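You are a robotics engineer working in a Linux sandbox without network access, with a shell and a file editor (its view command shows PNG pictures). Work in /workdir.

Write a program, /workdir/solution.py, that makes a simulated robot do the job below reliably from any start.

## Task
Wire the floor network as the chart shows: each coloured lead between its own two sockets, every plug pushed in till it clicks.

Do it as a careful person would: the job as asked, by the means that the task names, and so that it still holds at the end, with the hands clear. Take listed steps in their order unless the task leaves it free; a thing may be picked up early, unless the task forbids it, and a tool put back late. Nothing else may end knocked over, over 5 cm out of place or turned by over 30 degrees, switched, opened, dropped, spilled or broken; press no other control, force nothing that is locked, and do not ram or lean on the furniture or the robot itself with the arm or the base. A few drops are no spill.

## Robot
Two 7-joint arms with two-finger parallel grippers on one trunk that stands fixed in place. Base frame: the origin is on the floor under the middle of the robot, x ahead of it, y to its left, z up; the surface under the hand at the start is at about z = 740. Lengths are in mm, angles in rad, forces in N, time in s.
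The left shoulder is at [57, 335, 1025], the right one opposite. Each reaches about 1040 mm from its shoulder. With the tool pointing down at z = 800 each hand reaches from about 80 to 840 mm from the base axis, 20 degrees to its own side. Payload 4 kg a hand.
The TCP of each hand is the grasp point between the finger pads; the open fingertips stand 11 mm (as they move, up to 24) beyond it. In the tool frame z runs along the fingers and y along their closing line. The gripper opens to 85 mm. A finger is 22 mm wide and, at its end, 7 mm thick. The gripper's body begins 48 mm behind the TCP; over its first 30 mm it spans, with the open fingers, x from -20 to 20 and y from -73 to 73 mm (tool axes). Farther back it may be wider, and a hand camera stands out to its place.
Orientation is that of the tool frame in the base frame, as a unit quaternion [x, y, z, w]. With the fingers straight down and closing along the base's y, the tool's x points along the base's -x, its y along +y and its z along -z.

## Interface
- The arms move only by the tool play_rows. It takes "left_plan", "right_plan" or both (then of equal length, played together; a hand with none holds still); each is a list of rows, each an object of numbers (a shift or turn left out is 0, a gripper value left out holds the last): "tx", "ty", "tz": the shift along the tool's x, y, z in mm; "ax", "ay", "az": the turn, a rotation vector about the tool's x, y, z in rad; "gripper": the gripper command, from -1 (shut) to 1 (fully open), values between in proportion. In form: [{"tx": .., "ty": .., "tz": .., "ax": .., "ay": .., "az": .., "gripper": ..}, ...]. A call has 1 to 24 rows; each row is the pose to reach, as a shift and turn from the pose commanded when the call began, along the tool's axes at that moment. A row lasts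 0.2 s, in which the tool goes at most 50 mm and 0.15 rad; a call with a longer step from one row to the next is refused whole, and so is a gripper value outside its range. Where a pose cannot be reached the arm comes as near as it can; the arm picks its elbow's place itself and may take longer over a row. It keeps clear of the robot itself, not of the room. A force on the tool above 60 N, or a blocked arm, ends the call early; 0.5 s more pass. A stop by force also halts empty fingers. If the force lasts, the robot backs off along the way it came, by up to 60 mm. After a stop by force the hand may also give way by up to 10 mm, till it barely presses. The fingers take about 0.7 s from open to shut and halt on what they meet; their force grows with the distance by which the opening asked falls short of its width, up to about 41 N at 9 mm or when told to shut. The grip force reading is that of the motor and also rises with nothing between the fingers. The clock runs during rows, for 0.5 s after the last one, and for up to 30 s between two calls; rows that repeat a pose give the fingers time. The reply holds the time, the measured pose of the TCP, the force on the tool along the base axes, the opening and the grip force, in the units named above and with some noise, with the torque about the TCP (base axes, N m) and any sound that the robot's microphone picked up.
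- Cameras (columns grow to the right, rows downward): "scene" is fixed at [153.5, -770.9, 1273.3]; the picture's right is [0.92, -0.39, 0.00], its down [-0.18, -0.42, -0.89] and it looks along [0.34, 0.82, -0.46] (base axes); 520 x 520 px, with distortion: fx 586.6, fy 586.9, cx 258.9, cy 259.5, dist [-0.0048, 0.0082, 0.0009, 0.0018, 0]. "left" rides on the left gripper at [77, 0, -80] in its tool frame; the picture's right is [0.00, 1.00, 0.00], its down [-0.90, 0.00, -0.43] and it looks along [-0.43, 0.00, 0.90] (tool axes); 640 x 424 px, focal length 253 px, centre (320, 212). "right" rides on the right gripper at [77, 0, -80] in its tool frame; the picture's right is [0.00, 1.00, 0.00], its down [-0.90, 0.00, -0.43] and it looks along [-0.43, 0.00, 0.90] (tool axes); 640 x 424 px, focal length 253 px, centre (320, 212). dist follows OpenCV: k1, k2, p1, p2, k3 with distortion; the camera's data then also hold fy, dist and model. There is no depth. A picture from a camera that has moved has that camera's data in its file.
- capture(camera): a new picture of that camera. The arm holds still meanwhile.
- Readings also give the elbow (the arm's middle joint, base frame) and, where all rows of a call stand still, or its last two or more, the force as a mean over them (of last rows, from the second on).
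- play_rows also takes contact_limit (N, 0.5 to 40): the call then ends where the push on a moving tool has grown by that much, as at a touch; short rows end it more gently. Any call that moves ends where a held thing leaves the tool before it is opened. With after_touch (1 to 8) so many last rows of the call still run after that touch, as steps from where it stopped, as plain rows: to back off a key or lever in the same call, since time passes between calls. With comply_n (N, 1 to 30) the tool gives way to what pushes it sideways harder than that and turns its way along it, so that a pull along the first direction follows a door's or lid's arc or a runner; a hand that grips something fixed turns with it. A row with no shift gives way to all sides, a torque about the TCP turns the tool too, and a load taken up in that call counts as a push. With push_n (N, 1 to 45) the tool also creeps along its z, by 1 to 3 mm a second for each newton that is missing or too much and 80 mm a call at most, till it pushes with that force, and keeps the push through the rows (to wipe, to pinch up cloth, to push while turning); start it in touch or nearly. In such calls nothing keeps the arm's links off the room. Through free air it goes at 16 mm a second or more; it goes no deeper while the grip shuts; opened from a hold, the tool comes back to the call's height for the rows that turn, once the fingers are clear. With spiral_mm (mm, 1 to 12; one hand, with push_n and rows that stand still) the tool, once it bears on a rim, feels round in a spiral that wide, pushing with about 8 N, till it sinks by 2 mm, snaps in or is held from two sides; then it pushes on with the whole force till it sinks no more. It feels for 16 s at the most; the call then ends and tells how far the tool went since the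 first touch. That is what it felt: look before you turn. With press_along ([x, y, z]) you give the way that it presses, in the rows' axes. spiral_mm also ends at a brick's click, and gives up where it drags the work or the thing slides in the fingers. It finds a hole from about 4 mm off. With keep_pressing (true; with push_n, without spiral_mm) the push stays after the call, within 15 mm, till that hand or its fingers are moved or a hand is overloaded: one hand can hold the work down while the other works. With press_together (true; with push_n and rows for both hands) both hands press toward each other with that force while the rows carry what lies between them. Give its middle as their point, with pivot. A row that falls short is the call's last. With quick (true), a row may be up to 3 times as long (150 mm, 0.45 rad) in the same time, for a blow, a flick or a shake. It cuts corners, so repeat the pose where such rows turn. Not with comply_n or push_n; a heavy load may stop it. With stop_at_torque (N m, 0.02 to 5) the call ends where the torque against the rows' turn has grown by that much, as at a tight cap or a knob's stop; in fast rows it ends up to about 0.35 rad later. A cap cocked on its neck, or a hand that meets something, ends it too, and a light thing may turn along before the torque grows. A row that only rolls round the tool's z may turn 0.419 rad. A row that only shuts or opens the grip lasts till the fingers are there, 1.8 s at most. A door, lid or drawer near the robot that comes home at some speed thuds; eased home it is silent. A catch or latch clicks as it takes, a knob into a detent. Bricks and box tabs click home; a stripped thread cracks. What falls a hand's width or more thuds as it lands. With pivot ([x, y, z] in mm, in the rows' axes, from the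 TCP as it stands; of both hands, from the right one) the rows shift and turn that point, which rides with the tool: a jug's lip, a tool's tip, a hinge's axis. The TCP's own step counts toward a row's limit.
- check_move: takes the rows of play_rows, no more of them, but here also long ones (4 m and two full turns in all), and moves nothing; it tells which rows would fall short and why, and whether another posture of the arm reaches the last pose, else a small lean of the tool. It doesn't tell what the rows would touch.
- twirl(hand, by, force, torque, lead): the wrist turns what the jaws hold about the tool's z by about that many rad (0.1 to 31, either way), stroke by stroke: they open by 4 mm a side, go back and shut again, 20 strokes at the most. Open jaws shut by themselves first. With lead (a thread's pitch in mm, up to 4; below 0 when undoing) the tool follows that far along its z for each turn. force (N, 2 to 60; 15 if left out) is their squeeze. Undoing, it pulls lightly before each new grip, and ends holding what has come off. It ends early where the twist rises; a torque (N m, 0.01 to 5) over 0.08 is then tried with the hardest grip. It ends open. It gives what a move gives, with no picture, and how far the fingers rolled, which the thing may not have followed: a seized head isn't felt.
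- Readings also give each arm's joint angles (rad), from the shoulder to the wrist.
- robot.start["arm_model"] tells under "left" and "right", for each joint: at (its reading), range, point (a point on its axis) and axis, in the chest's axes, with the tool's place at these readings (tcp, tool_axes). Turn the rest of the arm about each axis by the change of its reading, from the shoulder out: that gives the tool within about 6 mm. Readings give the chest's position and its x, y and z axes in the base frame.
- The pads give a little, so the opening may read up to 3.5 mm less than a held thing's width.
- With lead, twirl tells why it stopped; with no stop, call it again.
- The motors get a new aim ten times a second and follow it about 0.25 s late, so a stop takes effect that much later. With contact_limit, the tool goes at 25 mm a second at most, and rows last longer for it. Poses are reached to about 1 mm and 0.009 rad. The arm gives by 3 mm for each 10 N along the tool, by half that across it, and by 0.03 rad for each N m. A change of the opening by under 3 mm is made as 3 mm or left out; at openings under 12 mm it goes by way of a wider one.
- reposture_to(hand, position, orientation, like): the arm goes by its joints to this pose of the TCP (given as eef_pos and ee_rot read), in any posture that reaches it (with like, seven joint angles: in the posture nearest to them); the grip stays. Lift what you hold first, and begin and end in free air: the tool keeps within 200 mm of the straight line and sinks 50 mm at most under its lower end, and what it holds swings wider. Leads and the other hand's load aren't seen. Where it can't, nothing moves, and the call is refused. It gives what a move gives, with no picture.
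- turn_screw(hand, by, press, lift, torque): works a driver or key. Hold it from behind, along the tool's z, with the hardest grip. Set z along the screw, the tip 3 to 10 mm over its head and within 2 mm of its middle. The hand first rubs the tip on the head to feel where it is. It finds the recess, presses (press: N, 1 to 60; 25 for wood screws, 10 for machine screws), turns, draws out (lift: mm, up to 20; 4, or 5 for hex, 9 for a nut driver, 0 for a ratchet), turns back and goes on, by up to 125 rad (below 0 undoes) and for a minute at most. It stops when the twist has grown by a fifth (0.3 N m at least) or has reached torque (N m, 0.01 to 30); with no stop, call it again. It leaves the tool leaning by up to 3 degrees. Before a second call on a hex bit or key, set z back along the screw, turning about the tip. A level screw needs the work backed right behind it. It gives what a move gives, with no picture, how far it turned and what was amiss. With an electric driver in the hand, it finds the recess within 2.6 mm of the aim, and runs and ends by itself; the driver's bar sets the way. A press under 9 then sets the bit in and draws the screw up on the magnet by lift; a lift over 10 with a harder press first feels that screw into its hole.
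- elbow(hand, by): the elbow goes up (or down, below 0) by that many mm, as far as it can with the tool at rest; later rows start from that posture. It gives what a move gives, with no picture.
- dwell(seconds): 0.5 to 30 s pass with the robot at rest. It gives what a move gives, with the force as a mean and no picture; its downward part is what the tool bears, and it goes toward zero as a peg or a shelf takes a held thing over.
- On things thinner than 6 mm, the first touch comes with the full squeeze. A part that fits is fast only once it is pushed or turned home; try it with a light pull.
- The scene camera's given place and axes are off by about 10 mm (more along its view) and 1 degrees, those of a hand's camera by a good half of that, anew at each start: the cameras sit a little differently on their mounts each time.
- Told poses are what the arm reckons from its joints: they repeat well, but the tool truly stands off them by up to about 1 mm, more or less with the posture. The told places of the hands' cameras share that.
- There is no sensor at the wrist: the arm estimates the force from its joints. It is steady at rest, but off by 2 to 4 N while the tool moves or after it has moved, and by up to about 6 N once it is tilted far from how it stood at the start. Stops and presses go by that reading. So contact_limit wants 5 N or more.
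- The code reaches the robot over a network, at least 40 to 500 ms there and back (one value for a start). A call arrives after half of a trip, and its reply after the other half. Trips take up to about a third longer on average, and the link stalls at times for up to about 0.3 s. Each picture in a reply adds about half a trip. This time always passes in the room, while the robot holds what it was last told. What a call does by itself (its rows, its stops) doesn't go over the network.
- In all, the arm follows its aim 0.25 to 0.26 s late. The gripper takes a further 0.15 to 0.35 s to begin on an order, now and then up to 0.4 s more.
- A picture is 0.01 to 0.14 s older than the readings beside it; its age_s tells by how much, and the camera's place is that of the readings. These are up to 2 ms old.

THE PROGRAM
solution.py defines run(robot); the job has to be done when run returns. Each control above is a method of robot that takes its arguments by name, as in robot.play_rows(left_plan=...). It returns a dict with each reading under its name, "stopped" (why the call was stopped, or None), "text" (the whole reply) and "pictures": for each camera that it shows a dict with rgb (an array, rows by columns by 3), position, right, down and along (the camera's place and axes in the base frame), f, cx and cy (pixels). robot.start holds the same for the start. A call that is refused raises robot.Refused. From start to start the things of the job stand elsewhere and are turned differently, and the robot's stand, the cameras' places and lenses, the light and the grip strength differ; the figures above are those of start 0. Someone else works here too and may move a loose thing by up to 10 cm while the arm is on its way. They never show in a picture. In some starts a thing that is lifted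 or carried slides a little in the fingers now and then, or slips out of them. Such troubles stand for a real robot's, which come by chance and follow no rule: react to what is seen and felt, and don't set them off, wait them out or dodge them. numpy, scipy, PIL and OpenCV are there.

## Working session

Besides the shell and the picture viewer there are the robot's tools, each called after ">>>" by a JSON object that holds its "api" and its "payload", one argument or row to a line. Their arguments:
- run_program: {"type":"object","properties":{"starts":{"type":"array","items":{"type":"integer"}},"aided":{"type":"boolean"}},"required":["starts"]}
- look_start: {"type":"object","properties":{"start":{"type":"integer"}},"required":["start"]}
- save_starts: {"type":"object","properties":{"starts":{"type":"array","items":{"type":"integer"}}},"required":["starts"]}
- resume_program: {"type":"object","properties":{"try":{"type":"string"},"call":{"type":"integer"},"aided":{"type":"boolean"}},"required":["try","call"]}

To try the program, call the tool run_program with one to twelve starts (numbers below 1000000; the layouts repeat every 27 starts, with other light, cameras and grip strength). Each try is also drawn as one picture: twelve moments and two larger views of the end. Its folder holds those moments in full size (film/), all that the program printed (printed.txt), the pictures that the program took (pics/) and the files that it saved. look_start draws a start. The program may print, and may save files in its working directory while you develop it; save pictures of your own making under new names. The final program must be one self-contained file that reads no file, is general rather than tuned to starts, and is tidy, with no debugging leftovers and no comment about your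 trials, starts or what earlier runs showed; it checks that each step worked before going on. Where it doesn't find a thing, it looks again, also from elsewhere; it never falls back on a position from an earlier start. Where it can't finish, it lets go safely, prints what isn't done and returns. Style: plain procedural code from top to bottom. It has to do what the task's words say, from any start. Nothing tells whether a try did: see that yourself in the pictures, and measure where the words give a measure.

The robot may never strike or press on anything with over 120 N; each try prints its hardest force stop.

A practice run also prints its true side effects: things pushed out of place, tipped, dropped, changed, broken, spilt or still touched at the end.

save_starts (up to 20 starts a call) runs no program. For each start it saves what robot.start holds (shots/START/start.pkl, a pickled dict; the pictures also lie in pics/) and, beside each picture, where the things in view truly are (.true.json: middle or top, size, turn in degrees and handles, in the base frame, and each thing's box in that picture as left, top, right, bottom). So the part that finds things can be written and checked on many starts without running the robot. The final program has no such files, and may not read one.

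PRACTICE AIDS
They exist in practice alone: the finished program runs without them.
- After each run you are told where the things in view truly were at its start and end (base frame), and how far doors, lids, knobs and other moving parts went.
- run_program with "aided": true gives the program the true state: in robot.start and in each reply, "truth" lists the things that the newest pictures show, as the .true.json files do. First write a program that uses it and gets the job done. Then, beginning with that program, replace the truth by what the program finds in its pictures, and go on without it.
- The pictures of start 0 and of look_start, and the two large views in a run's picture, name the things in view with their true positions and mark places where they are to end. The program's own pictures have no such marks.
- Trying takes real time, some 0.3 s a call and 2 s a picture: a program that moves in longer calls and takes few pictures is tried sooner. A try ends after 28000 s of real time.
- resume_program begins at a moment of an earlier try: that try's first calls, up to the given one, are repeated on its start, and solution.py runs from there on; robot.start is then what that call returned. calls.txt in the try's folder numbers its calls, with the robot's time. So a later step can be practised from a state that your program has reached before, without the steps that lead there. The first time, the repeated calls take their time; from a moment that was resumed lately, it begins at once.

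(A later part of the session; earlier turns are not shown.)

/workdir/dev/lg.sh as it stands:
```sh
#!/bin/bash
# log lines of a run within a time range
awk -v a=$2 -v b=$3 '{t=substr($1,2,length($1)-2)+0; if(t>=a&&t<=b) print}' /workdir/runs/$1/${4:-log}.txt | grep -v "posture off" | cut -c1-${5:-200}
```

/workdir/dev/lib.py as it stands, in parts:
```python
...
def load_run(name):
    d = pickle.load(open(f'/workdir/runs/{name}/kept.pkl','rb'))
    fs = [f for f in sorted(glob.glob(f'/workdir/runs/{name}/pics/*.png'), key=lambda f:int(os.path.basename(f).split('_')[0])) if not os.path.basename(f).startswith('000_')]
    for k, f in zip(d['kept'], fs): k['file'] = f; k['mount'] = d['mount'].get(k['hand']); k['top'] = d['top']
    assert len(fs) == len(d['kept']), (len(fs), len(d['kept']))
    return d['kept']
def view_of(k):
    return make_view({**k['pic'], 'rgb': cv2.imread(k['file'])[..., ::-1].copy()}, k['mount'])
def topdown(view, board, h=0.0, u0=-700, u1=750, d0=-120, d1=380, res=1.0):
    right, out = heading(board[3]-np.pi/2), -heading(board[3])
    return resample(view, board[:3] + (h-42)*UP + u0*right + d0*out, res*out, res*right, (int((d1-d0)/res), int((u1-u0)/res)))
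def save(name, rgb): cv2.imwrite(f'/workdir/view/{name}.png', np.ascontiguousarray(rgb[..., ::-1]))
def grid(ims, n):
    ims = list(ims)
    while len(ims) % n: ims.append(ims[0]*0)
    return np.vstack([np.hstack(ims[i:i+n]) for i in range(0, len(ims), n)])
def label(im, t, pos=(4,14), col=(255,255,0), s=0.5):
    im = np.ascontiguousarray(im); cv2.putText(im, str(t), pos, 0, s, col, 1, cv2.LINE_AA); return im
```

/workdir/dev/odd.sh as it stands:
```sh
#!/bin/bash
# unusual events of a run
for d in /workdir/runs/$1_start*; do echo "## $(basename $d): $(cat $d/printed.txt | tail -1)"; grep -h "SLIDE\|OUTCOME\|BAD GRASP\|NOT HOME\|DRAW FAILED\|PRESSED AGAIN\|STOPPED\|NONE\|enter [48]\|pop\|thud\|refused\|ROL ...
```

>>> {"api": "run_program", "payload": {
  "starts": [112,133,139,121,15,22,166,187,175,177,184,186]
}}

```text
start 112: the program ran to its end; ended at 801 s after 486 calls; force stops 0; side effects: none; picture: runs/031_start112/film.png
truly, at the start (base frame, mm): red lead middle [461.0, 251.0, 743.0]; red plug middle [481.0, 518.0, 747.0], turned -4.0 degrees; red plug middle [444.0, -16.0, 747.0], turned 179.0 degrees; green lead middle [556.0, -139.0, 743.0]; green plug middle [485.0, 118.0, 747.0], turned 9.0 degrees; green plug middle [651.0, -389.0, 747.0], turned -159.0 degrees; yellow lead middle [586.0, -59.0, 743.0]; yellow plug middle [556.0, 206.0, 747.0], turned 3.0 degrees; yellow plug middle [600.0, -323.0, 747.0], turned 170.0 degrees; blue lead middle [581.0, 138.0, 744.0]; blue plug middle [573.0, 405.0, 747.0], turned 0.0 degrees; blue plug middle [578.0, -129.0, 747.0], turned 174.0 degrees; white lead middle [678.0, -66.0, 743.0]; white plug middle [616.0, 194.0, 747.0], turned 13.0 degrees; white plug middle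 [740.0, -326.0, 747.0], turned -166.0 degrees; wiring chart middle [853.0, 234.0, 862.0], turned -82.0 degrees
truly, at the end (base frame, mm): red lead middle [528.0, 145.0, 761.0]; red plug middle [631.0, 300.0, 782.0], turned -81.0 degrees; red plug middle [672.0, 26.0, 782.0], turned -82.0 degrees; green lead middle [539.0, 113.0, 761.0]; green plug middle [636.0, 267.0, 782.0], turned -79.0 degrees; green plug middle [662.0, 89.0, 782.0], turned -80.0 degrees; yellow lead middle [558.0, -131.0, 759.0]; yellow plug middle [686.0, -69.0, 782.0], turned -82.0 degrees; yellow plug middle [702.0, -177.0, 782.0], turned -82.0 degrees; blue lead middle [531.0, 97.0, 759.0]; blue plug middle [645.0, 205.0, 782.0], turned -82.0 degrees; blue plug middle [676.0, -6.0, 782.0], turned -81.0 degrees; white lead middle [540.0, 55.0, 758.0]; white plug middle [650.0, 173.0, 782.0], turned -82.0 degrees; white plug middle [667.0, 57.0, 782.0], turned -80.0 degrees; wiring chart middle [853.0, 234.0, 862.0], turned -82.0 degrees
All plugs have clicked home.

start 133: the program ran to its end; ended at 713 s after 460 calls; force stops 0; side effects: none; picture: runs/031_start133/film.png
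truly, at the start (base frame, mm): red lead middle [332.0, 147.0, 743.0]; red plug middle [317.0, 414.0, 747.0], turned 3.0 degrees; red plug middle [348.0, -120.0, 747.0], turned -176.0 degrees; green lead middle [398.0, -99.0, 743.0]; green plug middle [370.0, 165.0, 747.0], turned -4.0 degrees; green plug middle [458.0, -359.0, 747.0], turned -166.0 degrees; yellow lead middle [489.0, -64.0, 748.0]; yellow plug middle [395.0, 183.0, 747.0], turned -49.0 degrees; yellow plug middle [623.0, -295.0, 747.0], turned -91.0 degrees; blue lead middle [516.0, -10.0, 743.0]; blue plug middle [501.0, 257.0, 747.0], turned 2.0 degrees; blue plug middle [525.0, -277.0, 747.0], turned -177.0 degrees; white lead middle [498.0, -57.0, 744.0]; white plug middle [461.0, 199.0, 747.0], turned -11.0 degrees; white plug middle [567.0, -311.0, 747.0], turned -173.0 degrees; wiring chart middle [728.0, 298.0, 862.0], turned -77.0 degrees
truly, at the end (base frame, mm): red lead middle [417.0, 152.0, 763.0]; red plug middle [510.0, 311.0, 782.0], turned -78.0 degrees; red plug middle [569.0, 41.0, 782.0], turned -78.0 degrees; green lead middle [407.0, 156.0, 759.0]; green plug middle [517.0, 280.0, 782.0], turned -78.0 degrees; green plug middle [555.0, 103.0, 782.0], turned -77.0 degrees; yellow lead middle [466.0, -126.0, 760.0]; yellow plug middle [590.0, -53.0, 782.0], turned -78.0 degrees; yellow plug middle [614.0, -160.0, 782.0], turned -77.0 degrees; blue lead middle [426.0, 79.0, 759.0]; blue plug middle [530.0, 217.0, 782.0], turned -77.0 degrees; blue plug middle [576.0, 10.0, 782.0], turned -77.0 degrees; white lead middle [427.0, 70.0, 760.0]; white plug middle [537.0, 186.0, 782.0], turned -77.0 degrees; white plug middle [562.0, 72.0, 782.0], turned -77.0 degrees; wiring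 chart middle [728.0, 298.0, 862.0], turned -77.0 degrees
All plugs have clicked home.

start 139: the program ran to its end; ended at 1171 s after 757 calls; force stops 0; side effects: none; picture: runs/031_start139/film.png
truly, at the start (base frame, mm): red lead middle [461.0, 251.0, 743.0]; red plug middle [481.0, 518.0, 747.0], turned -4.0 degrees; red plug middle [444.0, -16.0, 747.0], turned 179.0 degrees; green lead middle [556.0, -139.0, 743.0]; green plug middle [485.0, 118.0, 747.0], turned 9.0 degrees; green plug middle [651.0, -389.0, 747.0], turned -159.0 degrees; yellow lead middle [586.0, -59.0, 743.0]; yellow plug middle [556.0, 206.0, 747.0], turned 3.0 degrees; yellow plug middle [600.0, -323.0, 747.0], turned 170.0 degrees; blue lead middle [581.0, 138.0, 744.0]; blue plug middle [573.0, 405.0, 747.0], turned 0.0 degrees; blue plug middle [578.0, -129.0, 747.0], turned 174.0 degrees; white lead middle [678.0, -66.0, 743.0]; white plug middle [616.0, 194.0, 747.0], turned 13.0 degrees; white plug middle [740.0, -326.0, 747.0], turned -166.0 degrees; wiring chart middle [853.0, 234.0, 862.0], turned -82.0 degrees
truly, at the end (base frame, mm): red lead middle [528.0, 147.0, 761.0]; red plug middle [631.0, 300.0, 782.0], turned -82.0 degrees; red plug middle [672.0, 26.0, 782.0], turned -82.0 degrees; green lead middle [563.0, 92.0, 762.0]; green plug middle [636.0, 267.0, 782.0], turned -80.0 degrees; green plug middle [662.0, 88.0, 782.0], turned -79.0 degrees; yellow lead middle [558.0, -136.0, 759.0]; yellow plug middle [686.0, -69.0, 782.0], turned -82.0 degrees; yellow plug middle [702.0, -177.0, 782.0], turned -81.0 degrees; blue lead middle [531.0, 92.0, 760.0]; blue plug middle [645.0, 205.0, 782.0], turned -82.0 degrees; blue plug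 middle [676.0, -6.0, 782.0], turned -82.0 degrees; white lead middle [542.0, 55.0, 757.0]; white plug middle [650.0, 173.0, 782.0], turned -81.0 degrees; white plug middle [667.0, 57.0, 782.0], turned -81.0 degrees; wiring chart middle [853.0, 234.0, 862.0], turned -82.0 degrees
All plugs have clicked home.

start 121: the program ran to its end; ended at 876 s after 437 calls; force stops 0; side effects: none; picture: runs/031_start121/film.png
truly, at the start (base frame, mm): red lead middle [458.0, 86.0, 743.0]; red plug middle [503.0, 350.0, 747.0], turned -7.0 degrees; red plug middle [382.0, -169.0, 747.0], turned 157.0 degrees; green lead middle [496.0, -30.0, 744.0]; green plug middle [563.0, 227.0, 747.0], turned -22.0 degrees; green plug middle [407.0, -276.0, 747.0], turned 143.0 degrees; yellow lead middle [429.0, -141.0, 743.0]; yellow plug middle [549.0, 96.0, 747.0], turned -20.0 degrees; yellow plug middle [306.0, -379.0, 747.0], turned 153.0 degrees; blue lead middle [638.0, 135.0, 744.0]; blue plug middle [750.0, 377.0, 747.0], turned -22.0 degrees; blue plug middle [487.0, -81.0, 752.0], turned 132.0 degrees; white lead middle [554.0, -83.0, 743.0]; white plug middle [616.0, 177.0, 747.0], turned -14.0 degrees; white plug middle [490.0, -343.0, 747.0], turned 166.0 degrees
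truly, at the end (base frame, mm): red lead middle [550.0, 85.0, 759.0]; red plug middle [705.0, 196.0, 782.0], turned -104.0 degrees; red plug middle [639.0, -72.0, 782.0], turned -104.0 degrees; green lead middle [558.0, 66.0, 765.0]; green plug middle [697.0, 165.0, 782.0], turned -104.0 degrees; green plug middle [654.0, -11.0, 782.0], turned -102.0 degrees; yellow lead middle [472.0, -178.0, 760.0]; yellow plug middle [616.0, -165.0, 782.0], turned -104.0 degrees; yellow plug middle [589.0, -271.0, 782.0], turned -104.0 degrees; blue lead middle [563.0, -7.0, 784.0]; blue plug middle [682.0, 103.0, 782.0], turned -104.0 degrees; blue plug middle [631.0, -103.0, 782.0], turned -104.0 degrees; white lead middle [530.0, -5.0, 757.0]; white plug middle [674.0, 72.0, 782.0], turned -103.0 degrees; white plug middle [646.0, -41.0, 782.0], turned -103.0 degrees; wiring chart middle [899.0, 94.0, 862.0], turned -106.0 degrees
All plugs have clicked home.

start 15: the program ran to its end; ended at 802 s after 478 calls; force stops 0; side effects: none; picture: runs/031_start15/film.png
truly, at the start (base frame, mm): red lead middle [438.0, 209.0, 743.0]; red plug middle [411.0, 475.0, 747.0], turned 6.0 degrees; red plug middle [465.0, -57.0, 747.0], turned -174.0 degrees; green lead middle [428.0, 62.0, 743.0]; green plug middle [407.0, 329.0, 747.0], turned 8.0 degrees; green plug middle [440.0, -206.0, 747.0], turned -178.0 degrees; yellow lead middle [588.0, -49.0, 743.0]; yellow plug middle [587.0, 219.0, 747.0], turned 4.0 degrees; yellow plug middle [581.0, -316.0, 747.0], turned 178.0 degrees; blue lead middle [603.0, 266.0, 743.0]; blue plug middle [612.0, 531.0, 747.0], turned -11.0 degrees; blue plug middle [614.0, -1.0, 747.0], turned 176.0 degrees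; white lead middle [555.0, 85.0, 743.0]; white plug middle [515.0, 350.0, 747.0], turned 9.0 degrees; white plug middle [596.0, -179.0, 747.0], turned -171.0 degrees
truly, at the end (base frame, mm): red lead middle [491.0, 234.0, 760.0]; red plug middle [607.0, 377.0, 782.0], turned -86.0 degrees; red plug middle [625.0, 101.0, 782.0], turned -87.0 degrees; green lead middle [481.0, 245.0, 760.0]; green plug middle [609.0, 346.0, 782.0], turned -87.0 degrees; green plug middle [621.0, 165.0, 782.0], turned -86.0 degrees; yellow lead middle [497.0, -50.0, 760.0]; yellow plug middle [631.0, 5.0, 782.0], turned -86.0 degrees; yellow plug middle [638.0, -104.0, 782.0], turned -86.0 degrees; blue lead middle [511.0, 163.0, 759.0]; blue plug middle [613.0, 282.0, 782.0], turned -87.0 degrees; blue plug middle [627.0, 69.0, 782.0], turned -86.0 degrees; white lead middle [488.0, 160.0, 758.0]; white plug middle [615.0, 250.0, 782.0], turned -86.0 degrees; white plug middle [623.0, 133.0, 782.0], turned -86.0 degrees; wiring chart middle [831.0, 287.0, 862.0], turned -88.0 degrees
All plugs have clicked home.

start 22: the program ran to its end; ended at 804 s after 444 calls; force stops 0; side effects: none; picture: runs/031_start22/film.png
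truly, at the start (base frame, mm): red lead middle [362.0, 142.0, 743.0]; red plug middle [378.0, 409.0, 747.0], turned -3.0 degrees; red plug middle [347.0, -125.0, 747.0], turned 177.0 degrees; green lead middle [413.0, -48.0, 743.0]; green plug middle [482.0, 210.0, 747.0], turned -15.0 degrees; green plug middle [343.0, -307.0, 747.0], turned 165.0 degrees; yellow lead middle [498.0, -169.0, 743.0]; yellow plug middle [577.0, 86.0, 747.0], turned -13.0 degrees; yellow plug middle [424.0, -427.0, 747.0], turned 164.0 degrees; blue lead middle [561.0, 113.0, 743.0]; blue plug middle [542.0, 380.0, 747.0], turned 4.0 degrees; blue plug middle [580.0, -154.0, 747.0], turned -176.0 degrees; white lead middle [532.0, -43.0, 744.0]; white plug middle [525.0, 222.0, 747.0], turned -6.0 degrees; white plug middle [512.0, -304.0, 747.0], turned 161.0 degrees; wiring chart middle [844.0, 152.0, 862.0], turned -90.0 degrees
truly, at the end (base frame, mm): red lead middle [489.0, 101.0, 764.0]; red plug middle [622.0, 229.0, 782.0], turned -93.0 degrees; red plug middle [605.0, -47.0, 782.0], turned -94.0 degrees; green lead middle [480.0, 112.0, 759.0]; green plug middle [620.0, 197.0, 782.0], turned -94.0 degrees; green plug middle [609.0, 17.0, 782.0], turned -94.0 degrees; yellow lead middle [459.0, -180.0, 758.0]; yellow plug middle [598.0, -143.0, 782.0], turned -94.0 degrees; yellow plug middle [591.0, -251.0, 781.0], turned -94.0 degrees; blue lead middle [503.0, -11.0, 759.0]; blue plug middle [616.0, 133.0, 782.0], turned -93.0 degrees; blue plug middle [603.0, -79.0, 782.0], turned -93.0 degrees; white lead middle [473.0, 44.0, 759.0]; white plug middle [614.0, 101.0, 782.0], turned -94.0 degrees; white plug middle [607.0, -15.0, 782.0], turned -93.0 degrees; wiring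 chart middle [844.0, 152.0, 862.0], turned -90.0 degrees
All plugs have clicked home.

start 166: the program ran to its end; ended at 862 s after 553 calls; force stops 0; side effects: none; picture: runs/031_start166/film.png
truly, at the start (base frame, mm): red lead middle [461.0, 251.0, 743.0]; red plug middle [481.0, 518.0, 747.0], turned -4.0 degrees; red plug middle [444.0, -16.0, 747.0], turned 179.0 degrees; green lead middle [556.0, -139.0, 743.0]; green plug middle [485.0, 118.0, 747.0], turned 10.0 degrees; green plug middle [651.0, -389.0, 747.0], turned -159.0 degrees; yellow lead middle [586.0, -58.0, 743.0]; yellow plug middle [556.0, 206.0, 747.0], turned 3.0 degrees; yellow plug middle [600.0, -322.0, 747.0], turned 170.0 degrees; blue lead middle [581.0, 138.0, 744.0]; blue plug middle [573.0, 405.0, 747.0], turned 0.0 degrees; blue plug middle [578.0, -129.0, 747.0], turned 174.0 degrees; white lead middle [678.0, -66.0, 743.0]; white plug middle [616.0, 194.0, 747.0], turned 14.0 degrees; white plug middle [740.0, -326.0, 747.0], turned -166.0 degrees
truly, at the end (base frame, mm): red lead middle [528.0, 146.0, 761.0]; red plug middle [631.0, 300.0, 782.0], turned -82.0 degrees; red plug middle [672.0, 26.0, 782.0], turned -82.0 degrees; green lead middle [535.0, 122.0, 759.0]; green plug middle [636.0, 268.0, 782.0], turned -81.0 degrees; green plug middle [662.0, 89.0, 782.0], turned -81.0 degrees; yellow lead middle [558.0, -143.0, 764.0]; yellow plug middle [686.0, -69.0, 782.0], turned 98.0 degrees; yellow plug middle [702.0, -177.0, 782.0], turned 99.0 degrees; blue lead middle [535.0, 108.0, 760.0]; blue plug middle [645.0, 205.0, 782.0], turned -82.0 degrees; blue plug middle [676.0, -5.0, 782.0], turned -82.0 degrees; white lead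 middle [537.0, 62.0, 757.0]; white plug middle [650.0, 173.0, 782.0], turned -81.0 degrees; white plug middle [667.0, 58.0, 782.0], turned -81.0 degrees; wiring chart middle [853.0, 234.0, 862.0], turned -82.0 degrees
All plugs have clicked home.

start 187: the program ran to its end; ended at 757 s after 509 calls; force stops 0; side effects: none; picture: runs/031_start187/film.png
truly, at the start (base frame, mm): red lead middle [332.0, 147.0, 743.0]; red plug middle [317.0, 414.0, 747.0], turned 3.0 degrees; red plug middle [348.0, -120.0, 747.0], turned -176.0 degrees; green lead middle [398.0, -99.0, 743.0]; green plug middle [370.0, 165.0, 747.0], turned -4.0 degrees; green plug middle [458.0, -360.0, 747.0], turned -166.0 degrees; yellow lead middle [489.0, -65.0, 748.0]; yellow plug middle [395.0, 183.0, 747.0], turned -50.0 degrees; yellow plug middle [623.0, -295.0, 747.0], turned -91.0 degrees; blue lead middle [516.0, -10.0, 743.0]; blue plug middle [501.0, 257.0, 747.0], turned 2.0 degrees; blue plug middle [525.0, -277.0, 747.0], turned -177.0 degrees; white lead middle [498.0, -57.0, 744.0]; white plug middle [461.0, 199.0, 747.0], turned -11.0 degrees; white plug middle [567.0, -311.0, 747.0], turned -173.0 degrees; wiring chart middle [728.0, 298.0, 862.0], turned -77.0 degrees
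truly, at the end (base frame, mm): red lead middle [417.0, 151.0, 763.0]; red plug middle [510.0, 311.0, 782.0], turned -76.0 degrees; red plug middle [569.0, 41.0, 782.0], turned -78.0 degrees; green lead middle [407.0, 155.0, 759.0]; green plug middle [516.0, 280.0, 782.0], turned -78.0 degrees; green plug middle [555.0, 103.0, 782.0], turned -77.0 degrees; yellow lead middle [466.0, -128.0, 760.0]; yellow plug middle [590.0, -53.0, 782.0], turned -78.0 degrees; yellow plug middle [613.0, -160.0, 782.0], turned -78.0 degrees; blue lead middle [426.0, 80.0, 759.0]; blue plug middle [530.0, 217.0, 782.0], turned -77.0 degrees; blue plug middle [576.0, 9.0, 782.0], turned -75.0 degrees; white lead middle [427.0, 70.0, 760.0]; white plug middle [537.0, 186.0, 782.0], turned -77.0 degrees; white plug middle [562.0, 72.0, 782.0], turned -77.0 degrees; wiring chart middle [728.0, 298.0, 862.0], turned -77.0 degrees
All plugs have clicked home.

start 175: the program ran to its end; ended at 1053 s after 588 calls; force stops 0; side effects: none; picture: runs/031_start175/film.png
truly, at the start (base frame, mm): red lead middle [459.0, 86.0, 743.0]; red plug middle [503.0, 349.0, 747.0], turned -7.0 degrees; red plug middle [384.0, -170.0, 747.0], turned 157.0 degrees; green lead middle [496.0, -30.0, 744.0]; green plug middle [563.0, 227.0, 747.0], turned -23.0 degrees; green plug middle [407.0, -275.0, 747.0], turned 142.0 degrees; yellow lead middle [429.0, -141.0, 743.0]; yellow plug middle [549.0, 96.0, 747.0], turned -19.0 degrees; yellow plug middle [306.0, -379.0, 747.0], turned 153.0 degrees; blue lead middle [638.0, 135.0, 744.0]; blue plug middle [750.0, 377.0, 747.0], turned -22.0 degrees; blue plug middle [487.0, -82.0, 752.0], turned 131.0 degrees; white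 lead middle [554.0, -83.0, 743.0]; white plug middle [616.0, 177.0, 747.0], turned -14.0 degrees; white plug middle [490.0, -343.0, 747.0], turned 166.0 degrees; separator leaflet middle [790.0, -368.0, 873.0], turned 76.0 degrees
truly, at the end (base frame, mm): red lead middle [551.0, 91.0, 762.0]; red plug middle [705.0, 196.0, 782.0], turned -103.0 degrees; red plug middle [639.0, -72.0, 782.0], turned -104.0 degrees; green lead middle [543.0, 100.0, 758.0]; green plug middle [697.0, 165.0, 782.0], turned -104.0 degrees; green plug middle [654.0, -10.0, 782.0], turned -104.0 degrees; yellow lead middle [472.0, -178.0, 759.0]; yellow plug middle [616.0, -165.0, 782.0], turned -104.0 degrees; yellow plug middle [589.0, -271.0, 781.0], turned -104.0 degrees; blue lead middle [573.0, 9.0, 767.0]; blue plug middle [682.0, 103.0, 782.0], turned -104.0 degrees; blue plug middle [611.0, -199.0, 749.0], turned 176.0 degrees; white lead middle [526.0, 33.0, 759.0]; white plug middle [674.0, 72.0, 782.0], turned -104.0 degrees; white plug middle [646.0, -41.0, 782.0], turned -104.0 degrees; wiring chart middle [899.0, 94.0, 862.0], turned -106.0 degrees
Not plugged in: HUB 4

start 177: the program ran to its end; ended at 896 s after 477 calls; force stops 0; side effects: none; picture: runs/031_start177/film.png
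truly, at the start (base frame, mm): red lead middle [438.0, 209.0, 743.0]; red plug middle [411.0, 475.0, 747.0], turned 6.0 degrees; red plug middle [465.0, -57.0, 747.0], turned -174.0 degrees; green lead middle [428.0, 62.0, 743.0]; green plug middle [407.0, 329.0, 747.0], turned 8.0 degrees; green plug middle [440.0, -206.0, 747.0], turned -178.0 degrees; yellow lead middle [588.0, -49.0, 743.0]; yellow plug middle [587.0, 219.0, 747.0], turned 4.0 degrees; yellow plug middle [581.0, -316.0, 747.0], turned 178.0 degrees; blue lead middle [603.0, 266.0, 743.0]; blue plug middle [612.0, 531.0, 747.0], turned -11.0 degrees; blue plug middle [614.0, -1.0, 747.0], turned 176.0 degrees; white lead middle [555.0, 85.0, 743.0]; white plug middle [515.0, 350.0, 747.0], turned 9.0 degrees; white plug middle [596.0, -179.0, 747.0], turned -171.0 degrees
truly, at the end (base frame, mm): red lead middle [491.0, 232.0, 761.0]; red plug middle [607.0, 377.0, 782.0], turned -86.0 degrees; red plug middle [625.0, 101.0, 782.0], turned -87.0 degrees; green lead middle [480.0, 248.0, 761.0]; green plug middle [609.0, 345.0, 782.0], turned -86.0 degrees; green plug middle [621.0, 165.0, 782.0], turned -86.0 degrees; yellow lead middle [497.0, -50.0, 760.0]; yellow plug middle [631.0, 5.0, 782.0], turned -86.0 degrees; yellow plug middle [638.0, -104.0, 782.0], turned -86.0 degrees; blue lead middle [552.0, 170.0, 757.0]; blue plug middle [613.0, 282.0, 782.0], turned -87.0 degrees; blue plug middle [627.0, 69.0, 782.0], turned -86.0 degrees; white lead middle [483.0, 173.0, 758.0]; white plug middle [615.0, 250.0, 782.0], turned -86.0 degrees; white plug middle [623.0, 133.0, 782.0], turned -86.0 degrees; wiring chart middle [831.0, 287.0, 862.0], turned -88.0 degrees
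All plugs have clicked home.

start 184: the program ran to its end; ended at 786 s after 513 calls; force stops 0; side effects: none; picture: runs/031_start184/film.png
truly, at the start (base frame, mm): red lead middle [362.0, 142.0, 743.0]; red plug middle [377.0, 409.0, 747.0], turned -3.0 degrees; red plug middle [347.0, -125.0, 747.0], turned 177.0 degrees; green lead middle [413.0, -48.0, 743.0]; green plug middle [482.0, 210.0, 747.0], turned -15.0 degrees; green plug middle [343.0, -306.0, 747.0], turned 165.0 degrees; yellow lead middle [498.0, -169.0, 743.0]; yellow plug middle [577.0, 86.0, 747.0], turned -13.0 degrees; yellow plug middle [425.0, -426.0, 747.0], turned 164.0 degrees; blue lead middle [561.0, 113.0, 743.0]; blue plug middle [542.0, 380.0, 747.0], turned 4.0 degrees; blue plug middle [580.0, -154.0, 747.0], turned -176.0 degrees; white lead middle [532.0, -42.0, 744.0]; white plug middle [525.0, 223.0, 747.0], turned -6.0 degrees; white plug middle [512.0, -304.0, 747.0], turned 161.0 degrees; wiring chart middle [844.0, 152.0, 862.0], turned -90.0 degrees
truly, at the end (base frame, mm): red lead middle [489.0, 102.0, 763.0]; red plug middle [622.0, 229.0, 782.0], turned -94.0 degrees; red plug middle [605.0, -47.0, 782.0], turned -94.0 degrees; green lead middle [480.0, 112.0, 759.0]; green plug middle [620.0, 197.0, 782.0], turned -94.0 degrees; green plug middle [609.0, 17.0, 782.0], turned -94.0 degrees; yellow lead middle [458.0, -192.0, 760.0]; yellow plug middle [599.0, -143.0, 782.0], turned -93.0 degrees; yellow plug middle [592.0, -252.0, 782.0], turned -94.0 degrees; blue lead middle [510.0, -16.0, 760.0]; blue plug middle [616.0, 133.0, 782.0], turned -93.0 degrees; blue plug middle [603.0, -79.0, 782.0], turned -93.0 degrees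; white lead middle [473.0, 44.0, 759.0]; white plug middle [614.0, 102.0, 782.0], turned -94.0 degrees; white plug middle [607.0, -15.0, 782.0], turned -93.0 degrees; wiring chart middle [844.0, 152.0, 862.0], turned -90.0 degrees
All plugs have clicked home.

start 186: the program ran to its end; ended at 791 s after 480 calls; force stops 0; side effects: none; picture: runs/031_start186/film.png
truly, at the start (base frame, mm): red lead middle [376.0, 328.0, 743.0]; red plug middle [312.0, 588.0, 747.0], turned 13.0 degrees; red plug middle [457.0, 74.0, 747.0], turned -157.0 degrees; green lead middle [369.0, 109.0, 743.0]; green plug middle [340.0, 375.0, 747.0], turned 4.0 degrees; green plug middle [402.0, -157.0, 747.0], turned -174.0 degrees; yellow lead middle [456.0, 31.0, 743.0]; yellow plug middle [376.0, 285.0, 747.0], turned 12.0 degrees; yellow plug middle [552.0, -218.0, 747.0], turned -159.0 degrees; blue lead middle [474.0, 229.0, 744.0]; blue plug middle [444.0, 494.0, 747.0], turned 8.0 degrees; blue plug middle [510.0, -35.0, 747.0], turned -171.0 degrees; white lead middle [536.0, 102.0, 743.0]; white plug middle [421.0, 336.0, 747.0], turned 43.0 degrees; white plug middle [602.0, -156.0, 747.0], turned -164.0 degrees; wiring chart middle [715.0, 384.0, 862.0], turned -76.0 degrees
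truly, at the end (base frame, mm): red lead middle [398.0, 263.0, 761.0]; red plug middle [484.0, 422.0, 782.0], turned -75.0 degrees; red plug middle [555.0, 155.0, 782.0], turned -75.0 degrees; green lead middle [387.0, 263.0, 761.0]; green plug middle [493.0, 391.0, 782.0], turned -74.0 degrees; green plug middle [539.0, 216.0, 782.0], turned -75.0 degrees; yellow lead middle [460.0, -18.0, 760.0]; yellow plug middle [580.0, 62.0, 782.0], turned -75.0 degrees; yellow plug middle [608.0, -44.0, 782.0], turned -75.0 degrees; blue lead middle [411.0, 186.0, 759.0]; blue plug middle [509.0, 330.0, 782.0], turned -75.0 degrees; blue plug middle [564.0, 124.0, 782.0], turned -75.0 degrees; white lead middle [409.0, 186.0, 757.0]; white plug middle [517.0, 298.0, 782.0], turned -76.0 degrees; white plug middle [547.0, 185.0, 782.0], turned -75.0 degrees; wiring chart middle [715.0, 384.0, 862.0], turned -76.0 degrees
All plugs have clicked home.
```

```bash
cd /workdir && dev/odd.sh 031 44; dev/lg.sh 031_start175 430 1060 log 150 | grep -v "enter 0\|press 26\|eased\|HEARD snap" | head -70
```

```text
## 031_start112: All plugs have clicked home.
[47] SLIDE ([-101.0, 38.0, 28.0], [-207.0, 1|[165] enter 4 [-0.0, -7.3, 1.4] F [-0.0, 0.0|[352] SLIDE ([264.0, 29.0, 28.0], [223.0, 80|[530] SLIDE ([120.0, 36.0, 28.0], [114.0, 76|[647] TURN meeting right (array([470.,   0.,|[701] enter 4 [0.2, -9.3, 1.7] F [-1.0, -1.0|
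## 031_start121: All plugs have clicked home.
[558] enter 4 [3.5, -1.7, 7.4] F [-7.0, 5.0,|[572] enter 8 [12.6, -1.6, -3.6] F [-7.0, 2.|[574] NOT HOME|[579] TURN meeting right (array([470., 100.,|
## 031_start133: All plugs have clicked home.
[92] SLIDE ([-153.0, 39.0, 28.0], [-160.0, 7|[165] SLIDE ([-92.0, 192.0, 28.0], [-53.0, 2|[570] TURN meeting right (array([430., 200.,|
## 031_start139: All plugs have clicked home.
[45] SLIDE ([-102.0, 38.0, 28.0], [-208.0, 1|[308] enter 4 [0.9, -1.7, -3.1] F [-1.0, -2.|[320] enter 8 [0.8, -6.6, -2.9] F [-1.0, -1.|[356] SLIDE ([269.0, 30.0, 28.0], [231.0, 83|[557] DRAW FAILED|[627] scan yellow NONE -380.0|[627] SLIDE ([105.0, 126.0, 28.0], [142.0, 1|[730] scan yellow NONE -380.0|[730] SLIDE ([145.0, 123.0, 28.0], [240.0, 1|[780] scan yellow NONE -130.0|[810] scan yellow NONE -380.0|[810] SLIDE None|[857] scan yellow NONE -130.0|[868] scan yellow NONE -380.0|[868] SLIDE None|[916] scan yellow NONE -130.0|[928] scan yellow NONE -380.0|[928] SLIDE None|[978] scan yellow NONE -130.0|[989] scan yellow NONE -380.0|[1029] TURN meeting right (array([470., -50.|
## 031_start15: All plugs have clicked home.
[400] SLIDE ([127.0, 22.0, 28.0], [63.0, 92.|[437] SLIDE ([75.0, 72.0, 28.0], [112.0, 56.|[502] TURN meeting left (array([470.,  50., |[715] SLIDE ([530.0, 74.0, 28.0], [504.0, 10|
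## 031_start166: All plugs have clicked home.
[49] SLIDE ([-102.0, 38.0, 28.0], [-208.0, 1|[296] BAD GRASP 15.6|[312] SLIDE ([165.0, 127.0, 28.0], [157.0, 8|[359] STOPPED stopped in row 7 (right hand):|[359] NOT HOME at all False|[434] SLIDE ([266.0, 28.0, 28.0], [223.0, 77|[562] SLIDE ([41.0, 161.0, 28.0], [35.0, 200|[780] SLIDE ([525.0, 73.0, 28.0], [501.0, 10|
## 031_start175: Not plugged in: HUB 4
[104] STOPPED stopped in row 5 (left hand): |[104] NOT HOME at all False|[148] STOPPED stopped in row 7 (left hand): |[148] NOT HOME at all False|[510] SLIDE ([108.0, 248.0, 28.0], [92.0, 15|[596] SLIDE None|[612] SLIDE None|[628] SLIDE None|[893] scan blue NONE 130.0|[914] SLIDE None|[935] scan blue NONE 164.57|[955] SLIDE None|[972] scan blue NONE 161.55|[992] SLIDE None|
## 031_start177: All plugs have clicked home.
[343] SLIDE ([268.0, 65.0, 28.0], [244.0, 12|[487] SLIDE ([128.0, 28.0, 28.0], [107.0, 12|[550] TURN meeting right (array([470., 100.,|[780] SLIDE ([530.0, 74.0, 28.0], [504.0, 10|
## 031_start184: All plugs have clicked home.
[253] STOPPED stopped in row 6 (right hand):|[253] NOT HOME at all False|[412] scan blue NONE 250.0|[450] SLIDE None|[490] SLIDE ([130.0, 22.0, 28.0], [160.0, 11|[546] TURN meeting right (array([430.,   0.,|
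## 031_start186: All plugs have clicked home.
[66] SLIDE ([-142.0, 75.0, 28.0], [-106.0, 5|[95] SLIDE ([-107.0, 56.0, 28.0], [-52.0, 91|[178] enter 4 [0.5, -13.6, -2.5] F [-2.0, 1.|[197] SLIDE ([-272.0, 33.0, 28.0], [-271.0, |[433] SLIDE ([303.0, 64.0, 28.0], [272.0, 89|
## 031_start187: All plugs have clicked home.
[89] SLIDE ([-85.0, 55.0, 28.0], [-72.0, 93.|[115] SLIDE ([-146.0, 68.0, 28.0], [-135.0, |[184] SLIDE ([-93.0, 192.0, 28.0], [-54.0, 2|[462] STOPPED stopped in row 6 (right hand):|[462] NOT HOME at all False|[608] TURN meeting right (array([470.,  50.,|[664] enter 4 [1.0, -6.9, 3.5] F [0.0, -2.0,|
## 031_start22: All plugs have clicked home.
[456] SLIDE ([133.0, 25.0, 28.0], [119.0, 88|[523] TURN meeting right (array([430.,   0.,|
[451] scan white [299.0, 95.0, 10.0] -72 fit 0.88 0.88 err None
[451] === white -1 [300.0, 94.0, 7.0] crowd 0.0 0.0 ['right', 0.5, False, 0.35, 0.25]
[466] close white [296.0, 96.0, 10.0] -71 fit 0.92 [0.91, 0.92, 0.2, -0.03, 0.06] err None
[472] short by 0.52 flanked False gold 0.27
[474] grasped w 14.4 tip err None tilt None
[481] standoff w 14.4 tip err None tilt None
[510] scan red [146.0, 234.0, 10.0] -80 fit 0.91 0.91 err None
[510] === red -1 [147.0, 233.0, 6.0] crowd 148.15 153.96 ['right', 0.5, False, 0.35, 0.15]
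[510] SLIDE ([108.0, 248.0, 28.0], [92.0, 155.0, 28.0])
[522] touched at -2.23
[540] scan red [132.0, 170.0, 10.0] -64 fit 0.86 0.86 err None
[540] === red -1 [134.0, 169.0, 6.0] crowd 0.0 8.85 ['right', 0.5, False, 0.3, 0.25]
[555] close red [132.0, 170.0, 10.0] -64 fit 0.89 [0.91, 0.89, 0.1, -0.0, 0.1] err None
[560] short by 0.44 flanked False gold 0.19
[563] grasped w 14.4 tip err None tilt None
[569] standoff w 14.4 tip err None tilt None
[596] scan blue [156.0, 7.0, 10.0] -89 fit 0.84 0.84 err None
[596] scan blue [166.0, 20.0, 31.0] -91 fit 0.7 0.7 err None
[596] === blue -1 [157.0, 6.0, 7.0] crowd 0.0 0.0 None
[596] SLIDE None
[612] scan blue [157.0, 6.0, 10.0] -90 fit 0.82 0.82 err None
[612] === blue -1 [158.0, 5.0, 7.0] crowd 0.0 0.0 None
[612] SLIDE None
[628] scan blue [157.0, 6.0, 10.0] -91 fit 0.8 0.8 err None
[628] === blue -1 [158.0, 6.0, 7.0] crowd 0.0 0.0 None
[628] SLIDE None
[643] scan blue [157.0, 6.0, 10.0] -90 fit 0.8 0.8 err None
[659] scan yellow [384.0, 255.0, 10.0] -116 fit 0.9 0.9 err None
[659] === yellow -1 [385.0, 254.0, 7.0] crowd 0.0 0.99 ['right', 0.7, False, 0.57, 0.35]
[676] close yellow [383.0, 255.0, 10.0] -115 fit 0.91 [0.92, 0.91, -0.4, 0.02, 0.0] err None
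[681] short by 0.63 flanked False gold 0.2
[683] grasped w 14.4 tip err None tilt None
[726] scan yellow [129.0, 146.0, 10.0] 84 fit 0.91 0.91 err None
[726] === yellow 1 [130.0, 145.0, 7.0] crowd 0.0 0.46 ['right', 0.7, True, 0.34, 0.25]
[756] close yellow [128.0, 145.0, 10.0] 85 fit 0.93 [0.94, 0.93, -0.9, 0.0, -0.03] err None
[761] short by 0.84 flanked False gold 0.19
[763] grasped w 14.4 tip err None tilt None
[770] standoff w 14.4 tip err None tilt None
[800] scan yellow [565.0, 59.0, 10.0] -68 fit 0.9 0.9 err None
[800] === yellow -1 [566.0, 58.0, 6.0] crowd 23.7 1.19 ['right', 0.5, True, 0.64, 0.25]
[816] close yellow [565.0, 60.0, 10.0] -68 fit 0.92 [0.92, 0.92, -0.2, 0.02, 0.01] err None
[821] short by 0.89 flanked False gold 0.26
[823] grasped w 14.4 tip err None tilt None
[830] standoff w 14.4 tip err None tilt None
[860] seat [0.99, 1.0, 1.0, 1.0, 1.0, 1.0, 0.7, 1.0, 1.0]
[874] scan blue [157.0, 10.0, 16.0] -87 fit 0.89 0.54 err None
[893] scan blue NONE 130.0
[914] scan blue [163.0, 15.0, 23.0] -93 fit 0.81 0.71 err None
[914] scan blue [47.0, 25.0, 58.0] 24 fit 0.57 0.57 err None
[914] === blue -1 [165.0, 14.0, 19.0] crowd 174.41 0.0 None
[914] SLIDE None
[935] scan blue NONE 164.57
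[955] scan blue [160.0, 12.0, 19.0] -92 fit 0.85 0.85 err None
[955] === blue -1 [162.0, 11.0, 15.0] crowd 196.44 0.0 None
[955] SLIDE None
[972] scan blue NONE 161.55
[992] scan blue [160.0, 13.0, 20.0] -93 fit 0.84 0.79 err None
[992] === blue -1 [162.0, 12.0, 16.0] crowd 197.61 0.0 None
[992] SLIDE None
[1013] scan blue [151.0, 25.0, 41.0] -100 fit 0.5 0.5 err None
[1033] scan blue [161.0, 13.0, 20.0] -93 fit 0.84 0.84 err None
[1050] seat [0.99, 1.0, 1.0, 1.0, 1.0, 1.0, 0.7, 1.0, 1.0]
```

View /workdir/runs/031_start175/film.png

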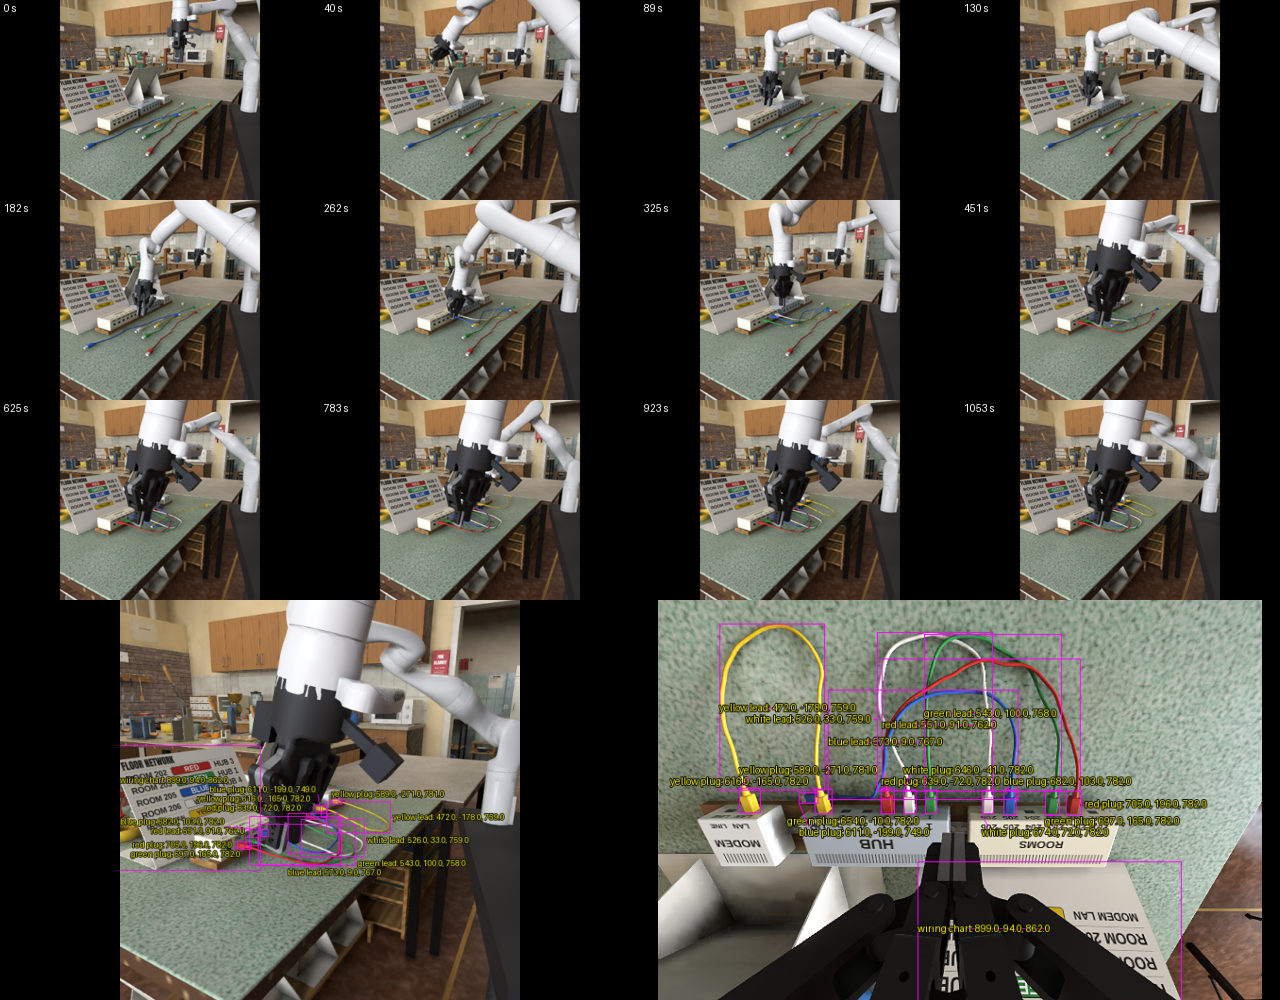

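```bash
cd /workdir && cat > dev/top.py <<'EOF'
exec(open('/workdir/dev/lib.py').read())
# usage: top.py name RUN:t,t ... -> top-down views from the scans ending nearest these times
ims=[]
for arg in sys.argv[2:]:
    run_,ts=arg.split(':'); ks=[k for k in load_run(run_) if k['tag'][0] in ('scan','check')]
    for t in map(float,ts.split(',')):
        i=min(range(3,len(ks),4),key=lambda i:abs(ks[i]['reading']['time_s']-t)); k=ks[i-3]
        im=topdown(view_of(k),k['board'][k['hand']],5,-330,450,-40,320,1.25)[0]
        ims.append(label(im,f"{run_[9:]} {ks[i]['reading']['time_s']:.0f} {k['tag'][1:2]}"))
save(sys.argv[1],grid(ims,2))
EOF
grep "===" runs/031_start175/log.txt | cut -c1-50 | head -9; python dev/top.py a 031_start175:210,265,325,390,451,596
```

```text
[79] === white 1 [-204.0, 93.0, 7.0] crowd 0.0 0.0
[123] === white 1 [-203.0, 95.0, 7.0] crowd 0.0 0.
[166] === white 1 [-207.0, 90.0, 7.0] crowd 0.0 0.
[223] === blue 1 [-432.0, 12.0, 7.0] crowd 2.32 0.
[278] === green 1 [-240.0, 158.0, 7.0] crowd 0.0 0
[332] === red 1 [-346.0, 245.0, 7.0] crowd 0.0 0.0
[393] === green -1 [243.0, 155.0, 7.0] crowd 0.0 0
[451] === white -1 [300.0, 94.0, 7.0] crowd 0.0 0.
[510] === red -1 [147.0, 233.0, 6.0] crowd 148.15 
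```

View /workdir/view/a.png

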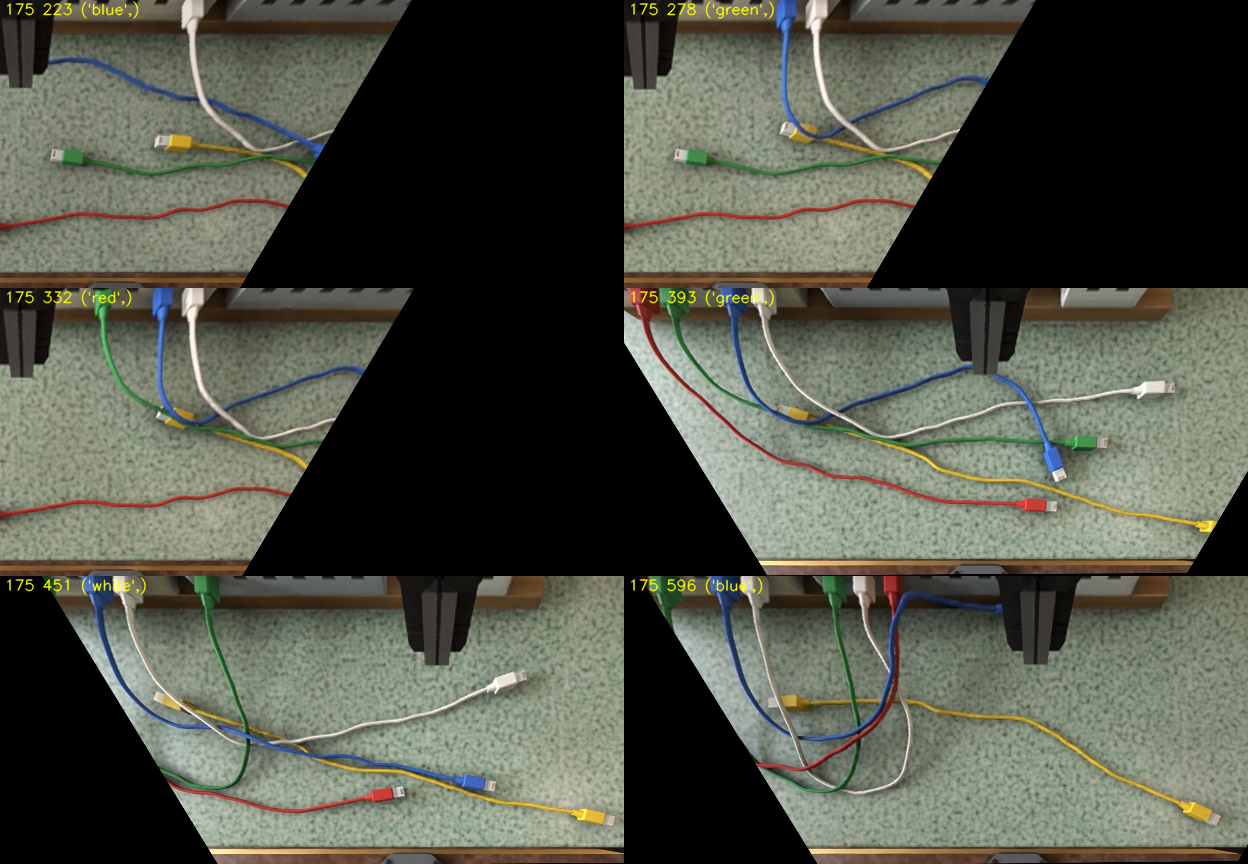

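```bash
cd /workdir && dev/lg.sh 031_start139 520 1030 log 120 | grep -v "enter 0\|press 26\|eased\|HEARD snap\|short by" | sed 's/ err None//'; dev/lg.sh 031_start139 545 566 moves 170; dev/lg.sh 031_start184 400 540 log 120 | sed 's/ err None//'; python dev/top.py a 031_start139:525,575,612,660,715,760 031_start184:412,430
```

```text
[522] scan yellow [323.0, 141.0, 7.0] -92 fit 0.85 0.85
[522] === yellow -1 [324.0, 140.0, 7.0] crowd 0.0 0.06 ['right', 0.5, True, 0.16, 0.25]
[534] close yellow [324.0, 141.0, 7.0] -92 fit 0.85 [0.85, 0.85, -0.0, 0.0, 0.04]
[540] grasped w 13.7 tip tilt None
[557] DRAW FAILED
[578] scan yellow [64.0, 122.0, 7.0] 82 fit 0.79 0.79
[578] scan yellow [593.0, 170.0, 7.0] -95 fit 0.52 0.52
[593] scan yellow [64.0, 122.0, 7.0] 83 fit 0.87 0.87
[612] scan yellow [69.0, 123.0, 7.0] 85 fit 0.78 0.78
[627] scan yellow NONE -380.0
[627] === yellow -1 [66.0, 122.0, 7.0] crowd 56.99 87.95 ['right', 0.7, True, 0.41, 0.15]
[627] SLIDE ([105.0, 126.0, 28.0], [142.0, 110.0, 28.0])
[640] touched at 0.21
[664] scan yellow [96.0, 122.0, 13.0] 86 fit 0.84 0.84
[676] scan yellow [96.0, 122.0, 14.0] 86 fit 0.88 0.88
[694] scan yellow [97.0, 123.0, 15.0] 95 fit 0.69 0.69
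[712] scan yellow [94.0, 121.0, 12.0] 86 fit 0.89 0.89
[730] scan yellow NONE -380.0
[730] === yellow -1 [96.0, 121.0, 11.0] crowd 834.25 20.64 ['right', 0.9, True, 0.47, 0.25]
[730] SLIDE ([145.0, 123.0, 28.0], [240.0, 129.0, 28.0])
[744] touched at -0.19
[762] scan yellow [188.0, 128.0, 7.0] 95 fit 0.79 0.79
[780] scan yellow NONE -130.0
[795] scan yellow [187.0, 128.0, 7.0] 93 fit 0.82 0.82
[810] scan yellow NONE -380.0
[810] === yellow -1 [189.0, 128.0, 6.0] crowd 0.0 0.0 None
[810] SLIDE None
[829] scan yellow [188.0, 128.0, 7.0] 94 fit 0.88 0.88
[840] scan yellow [187.0, 128.0, 7.0] 93 fit 0.82 0.82
[857] scan yellow NONE -130.0
[868] scan yellow NONE -380.0
[868] === yellow -1 [189.0, 128.0, 7.0] crowd 0.0 0.01 None
[868] SLIDE None
[887] scan yellow [188.0, 128.0, 7.0] 94 fit 0.88 0.88
[899] scan yellow [187.0, 128.0, 7.0] 93 fit 0.82 0.82
[916] scan yellow NONE -130.0
[928] scan yellow NONE -380.0
[928] === yellow -1 [189.0, 128.0, 7.0] crowd 0.0 0.11 None
[928] SLIDE None
[949] scan yellow [188.0, 128.0, 7.0] 94 fit 0.88 0.88
[961] scan yellow [187.0, 128.0, 7.0] 93 fit 0.82 0.82
[978] scan yellow NONE -130.0
[989] scan yellow NONE -380.0
[1005] scan yellow [188.0, 128.0, 7.0] 94 fit 0.85 0.85
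[1005] === yellow 1 [189.0, 128.0, 7.0] crowd 0.0 0.0 ['right', 0.9, True, 0.22, 0.25]
[1018] close yellow [187.0, 129.0, 7.0] 95 fit 0.89 [0.89, 0.89, -0.2, -0.01, 0.0]
[1024] grasped w 13.7 tip tilt None
[1029] TURN meeting right (array([470., -50., 885.]), 1.2, 0.2)
[557] play right 19 {'contact_limit': 12} [602.7, -575.9, 819.9] F [-0.9, 6.8, -2.2] w 13.7 q [-0.6, 0.9, -0.5, 1.4, -2.4, -1.0, -1.6] stopped in row 17 (right hand): the
[558] play right 3 {} [602.8, -575.9, 782.6] F [-0.3, 6.9, -0.9] w 13.7 q [-0.6, 0.9, -0.5, 1.4, -2.3, -0.9, -1.7] None None
[560] play right 5 {'contact_limit': 8} [602.1, -576.1, 769.4] F [-0.8, 6.0, -0.9] w 13.7 q [-0.6, 1.0, -0.5, 1.4, -2.3, -0.9, -1.7] None None
[562] play right 3 {} [601.8, -576.3, 770.2] F [-0.2, 0.4, -1.4] w 23.2 q [-0.6, 1.0, -0.5, 1.4, -2.3, -0.9, -1.7] None None
[564] play right 2 {} [600.0, -570.1, 814.4] F [-0.3, -0.9, -2.0] w 23.2 q [-0.6, 0.9, -0.5, 1.4, -2.4, -1.0, -1.6] None None
[565] play right 2 {} [600.3, -565.8, 813.6] F [-0.6, -1.1, -0.5] w 23.2 q [-0.6, 0.9, -0.5, 1.4, -2.4, -1.0, -1.6] None None
[566] play right 3 {} [600.1, -565.0, 900.0] F [-0.1, -1.0, -0.7] w 23.2 q [-0.6, 0.8, -0.5, 1.3, -2.5, -1.1, -1.5] None None
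[412] scan blue NONE 250.0
[428] scan blue [125.0, 3.0, 6.0] 50 fit 0.58 0.58
[428] scan blue [172.0, 23.0, 6.0] -98 fit 0.89 0.57
[450] scan blue [166.0, 22.0, 6.0] -101 fit 0.82 0.82
[450] === blue -1 [168.0, 23.0, 7.0] crowd 0.0 2.45 None
[450] SLIDE None
[464] scan blue [-156.0, 29.0, 40.0] 24 fit 0.66 0.66
[464] scan blue [20.0, 8.0, 5.0] -61 fit 0.57 0.57
[490] scan blue [167.0, 22.0, 6.0] -101 fit 0.82 0.82
[490] === blue -1 [169.0, 23.0, 7.0] crowd 0.0 2.95 None
[490] SLIDE ([130.0, 22.0, 28.0], [160.0, 112.0, 28.0])
[504] touched at 0.44
[519] scan blue [201.0, 112.0, 6.0] -111 fit 0.87 0.87
[519] === blue -1 [202.0, 113.0, 7.0] crowd 0.0 158.55 ['right', 0.5, False, 0.22, 0.15]
[535] close blue [202.0, 113.0, 6.0] -113 fit 0.89 [0.92, 0.89, 1.5, 0.02, -0.06]
[539] short by 0.73 flanked True gold 0.02
```

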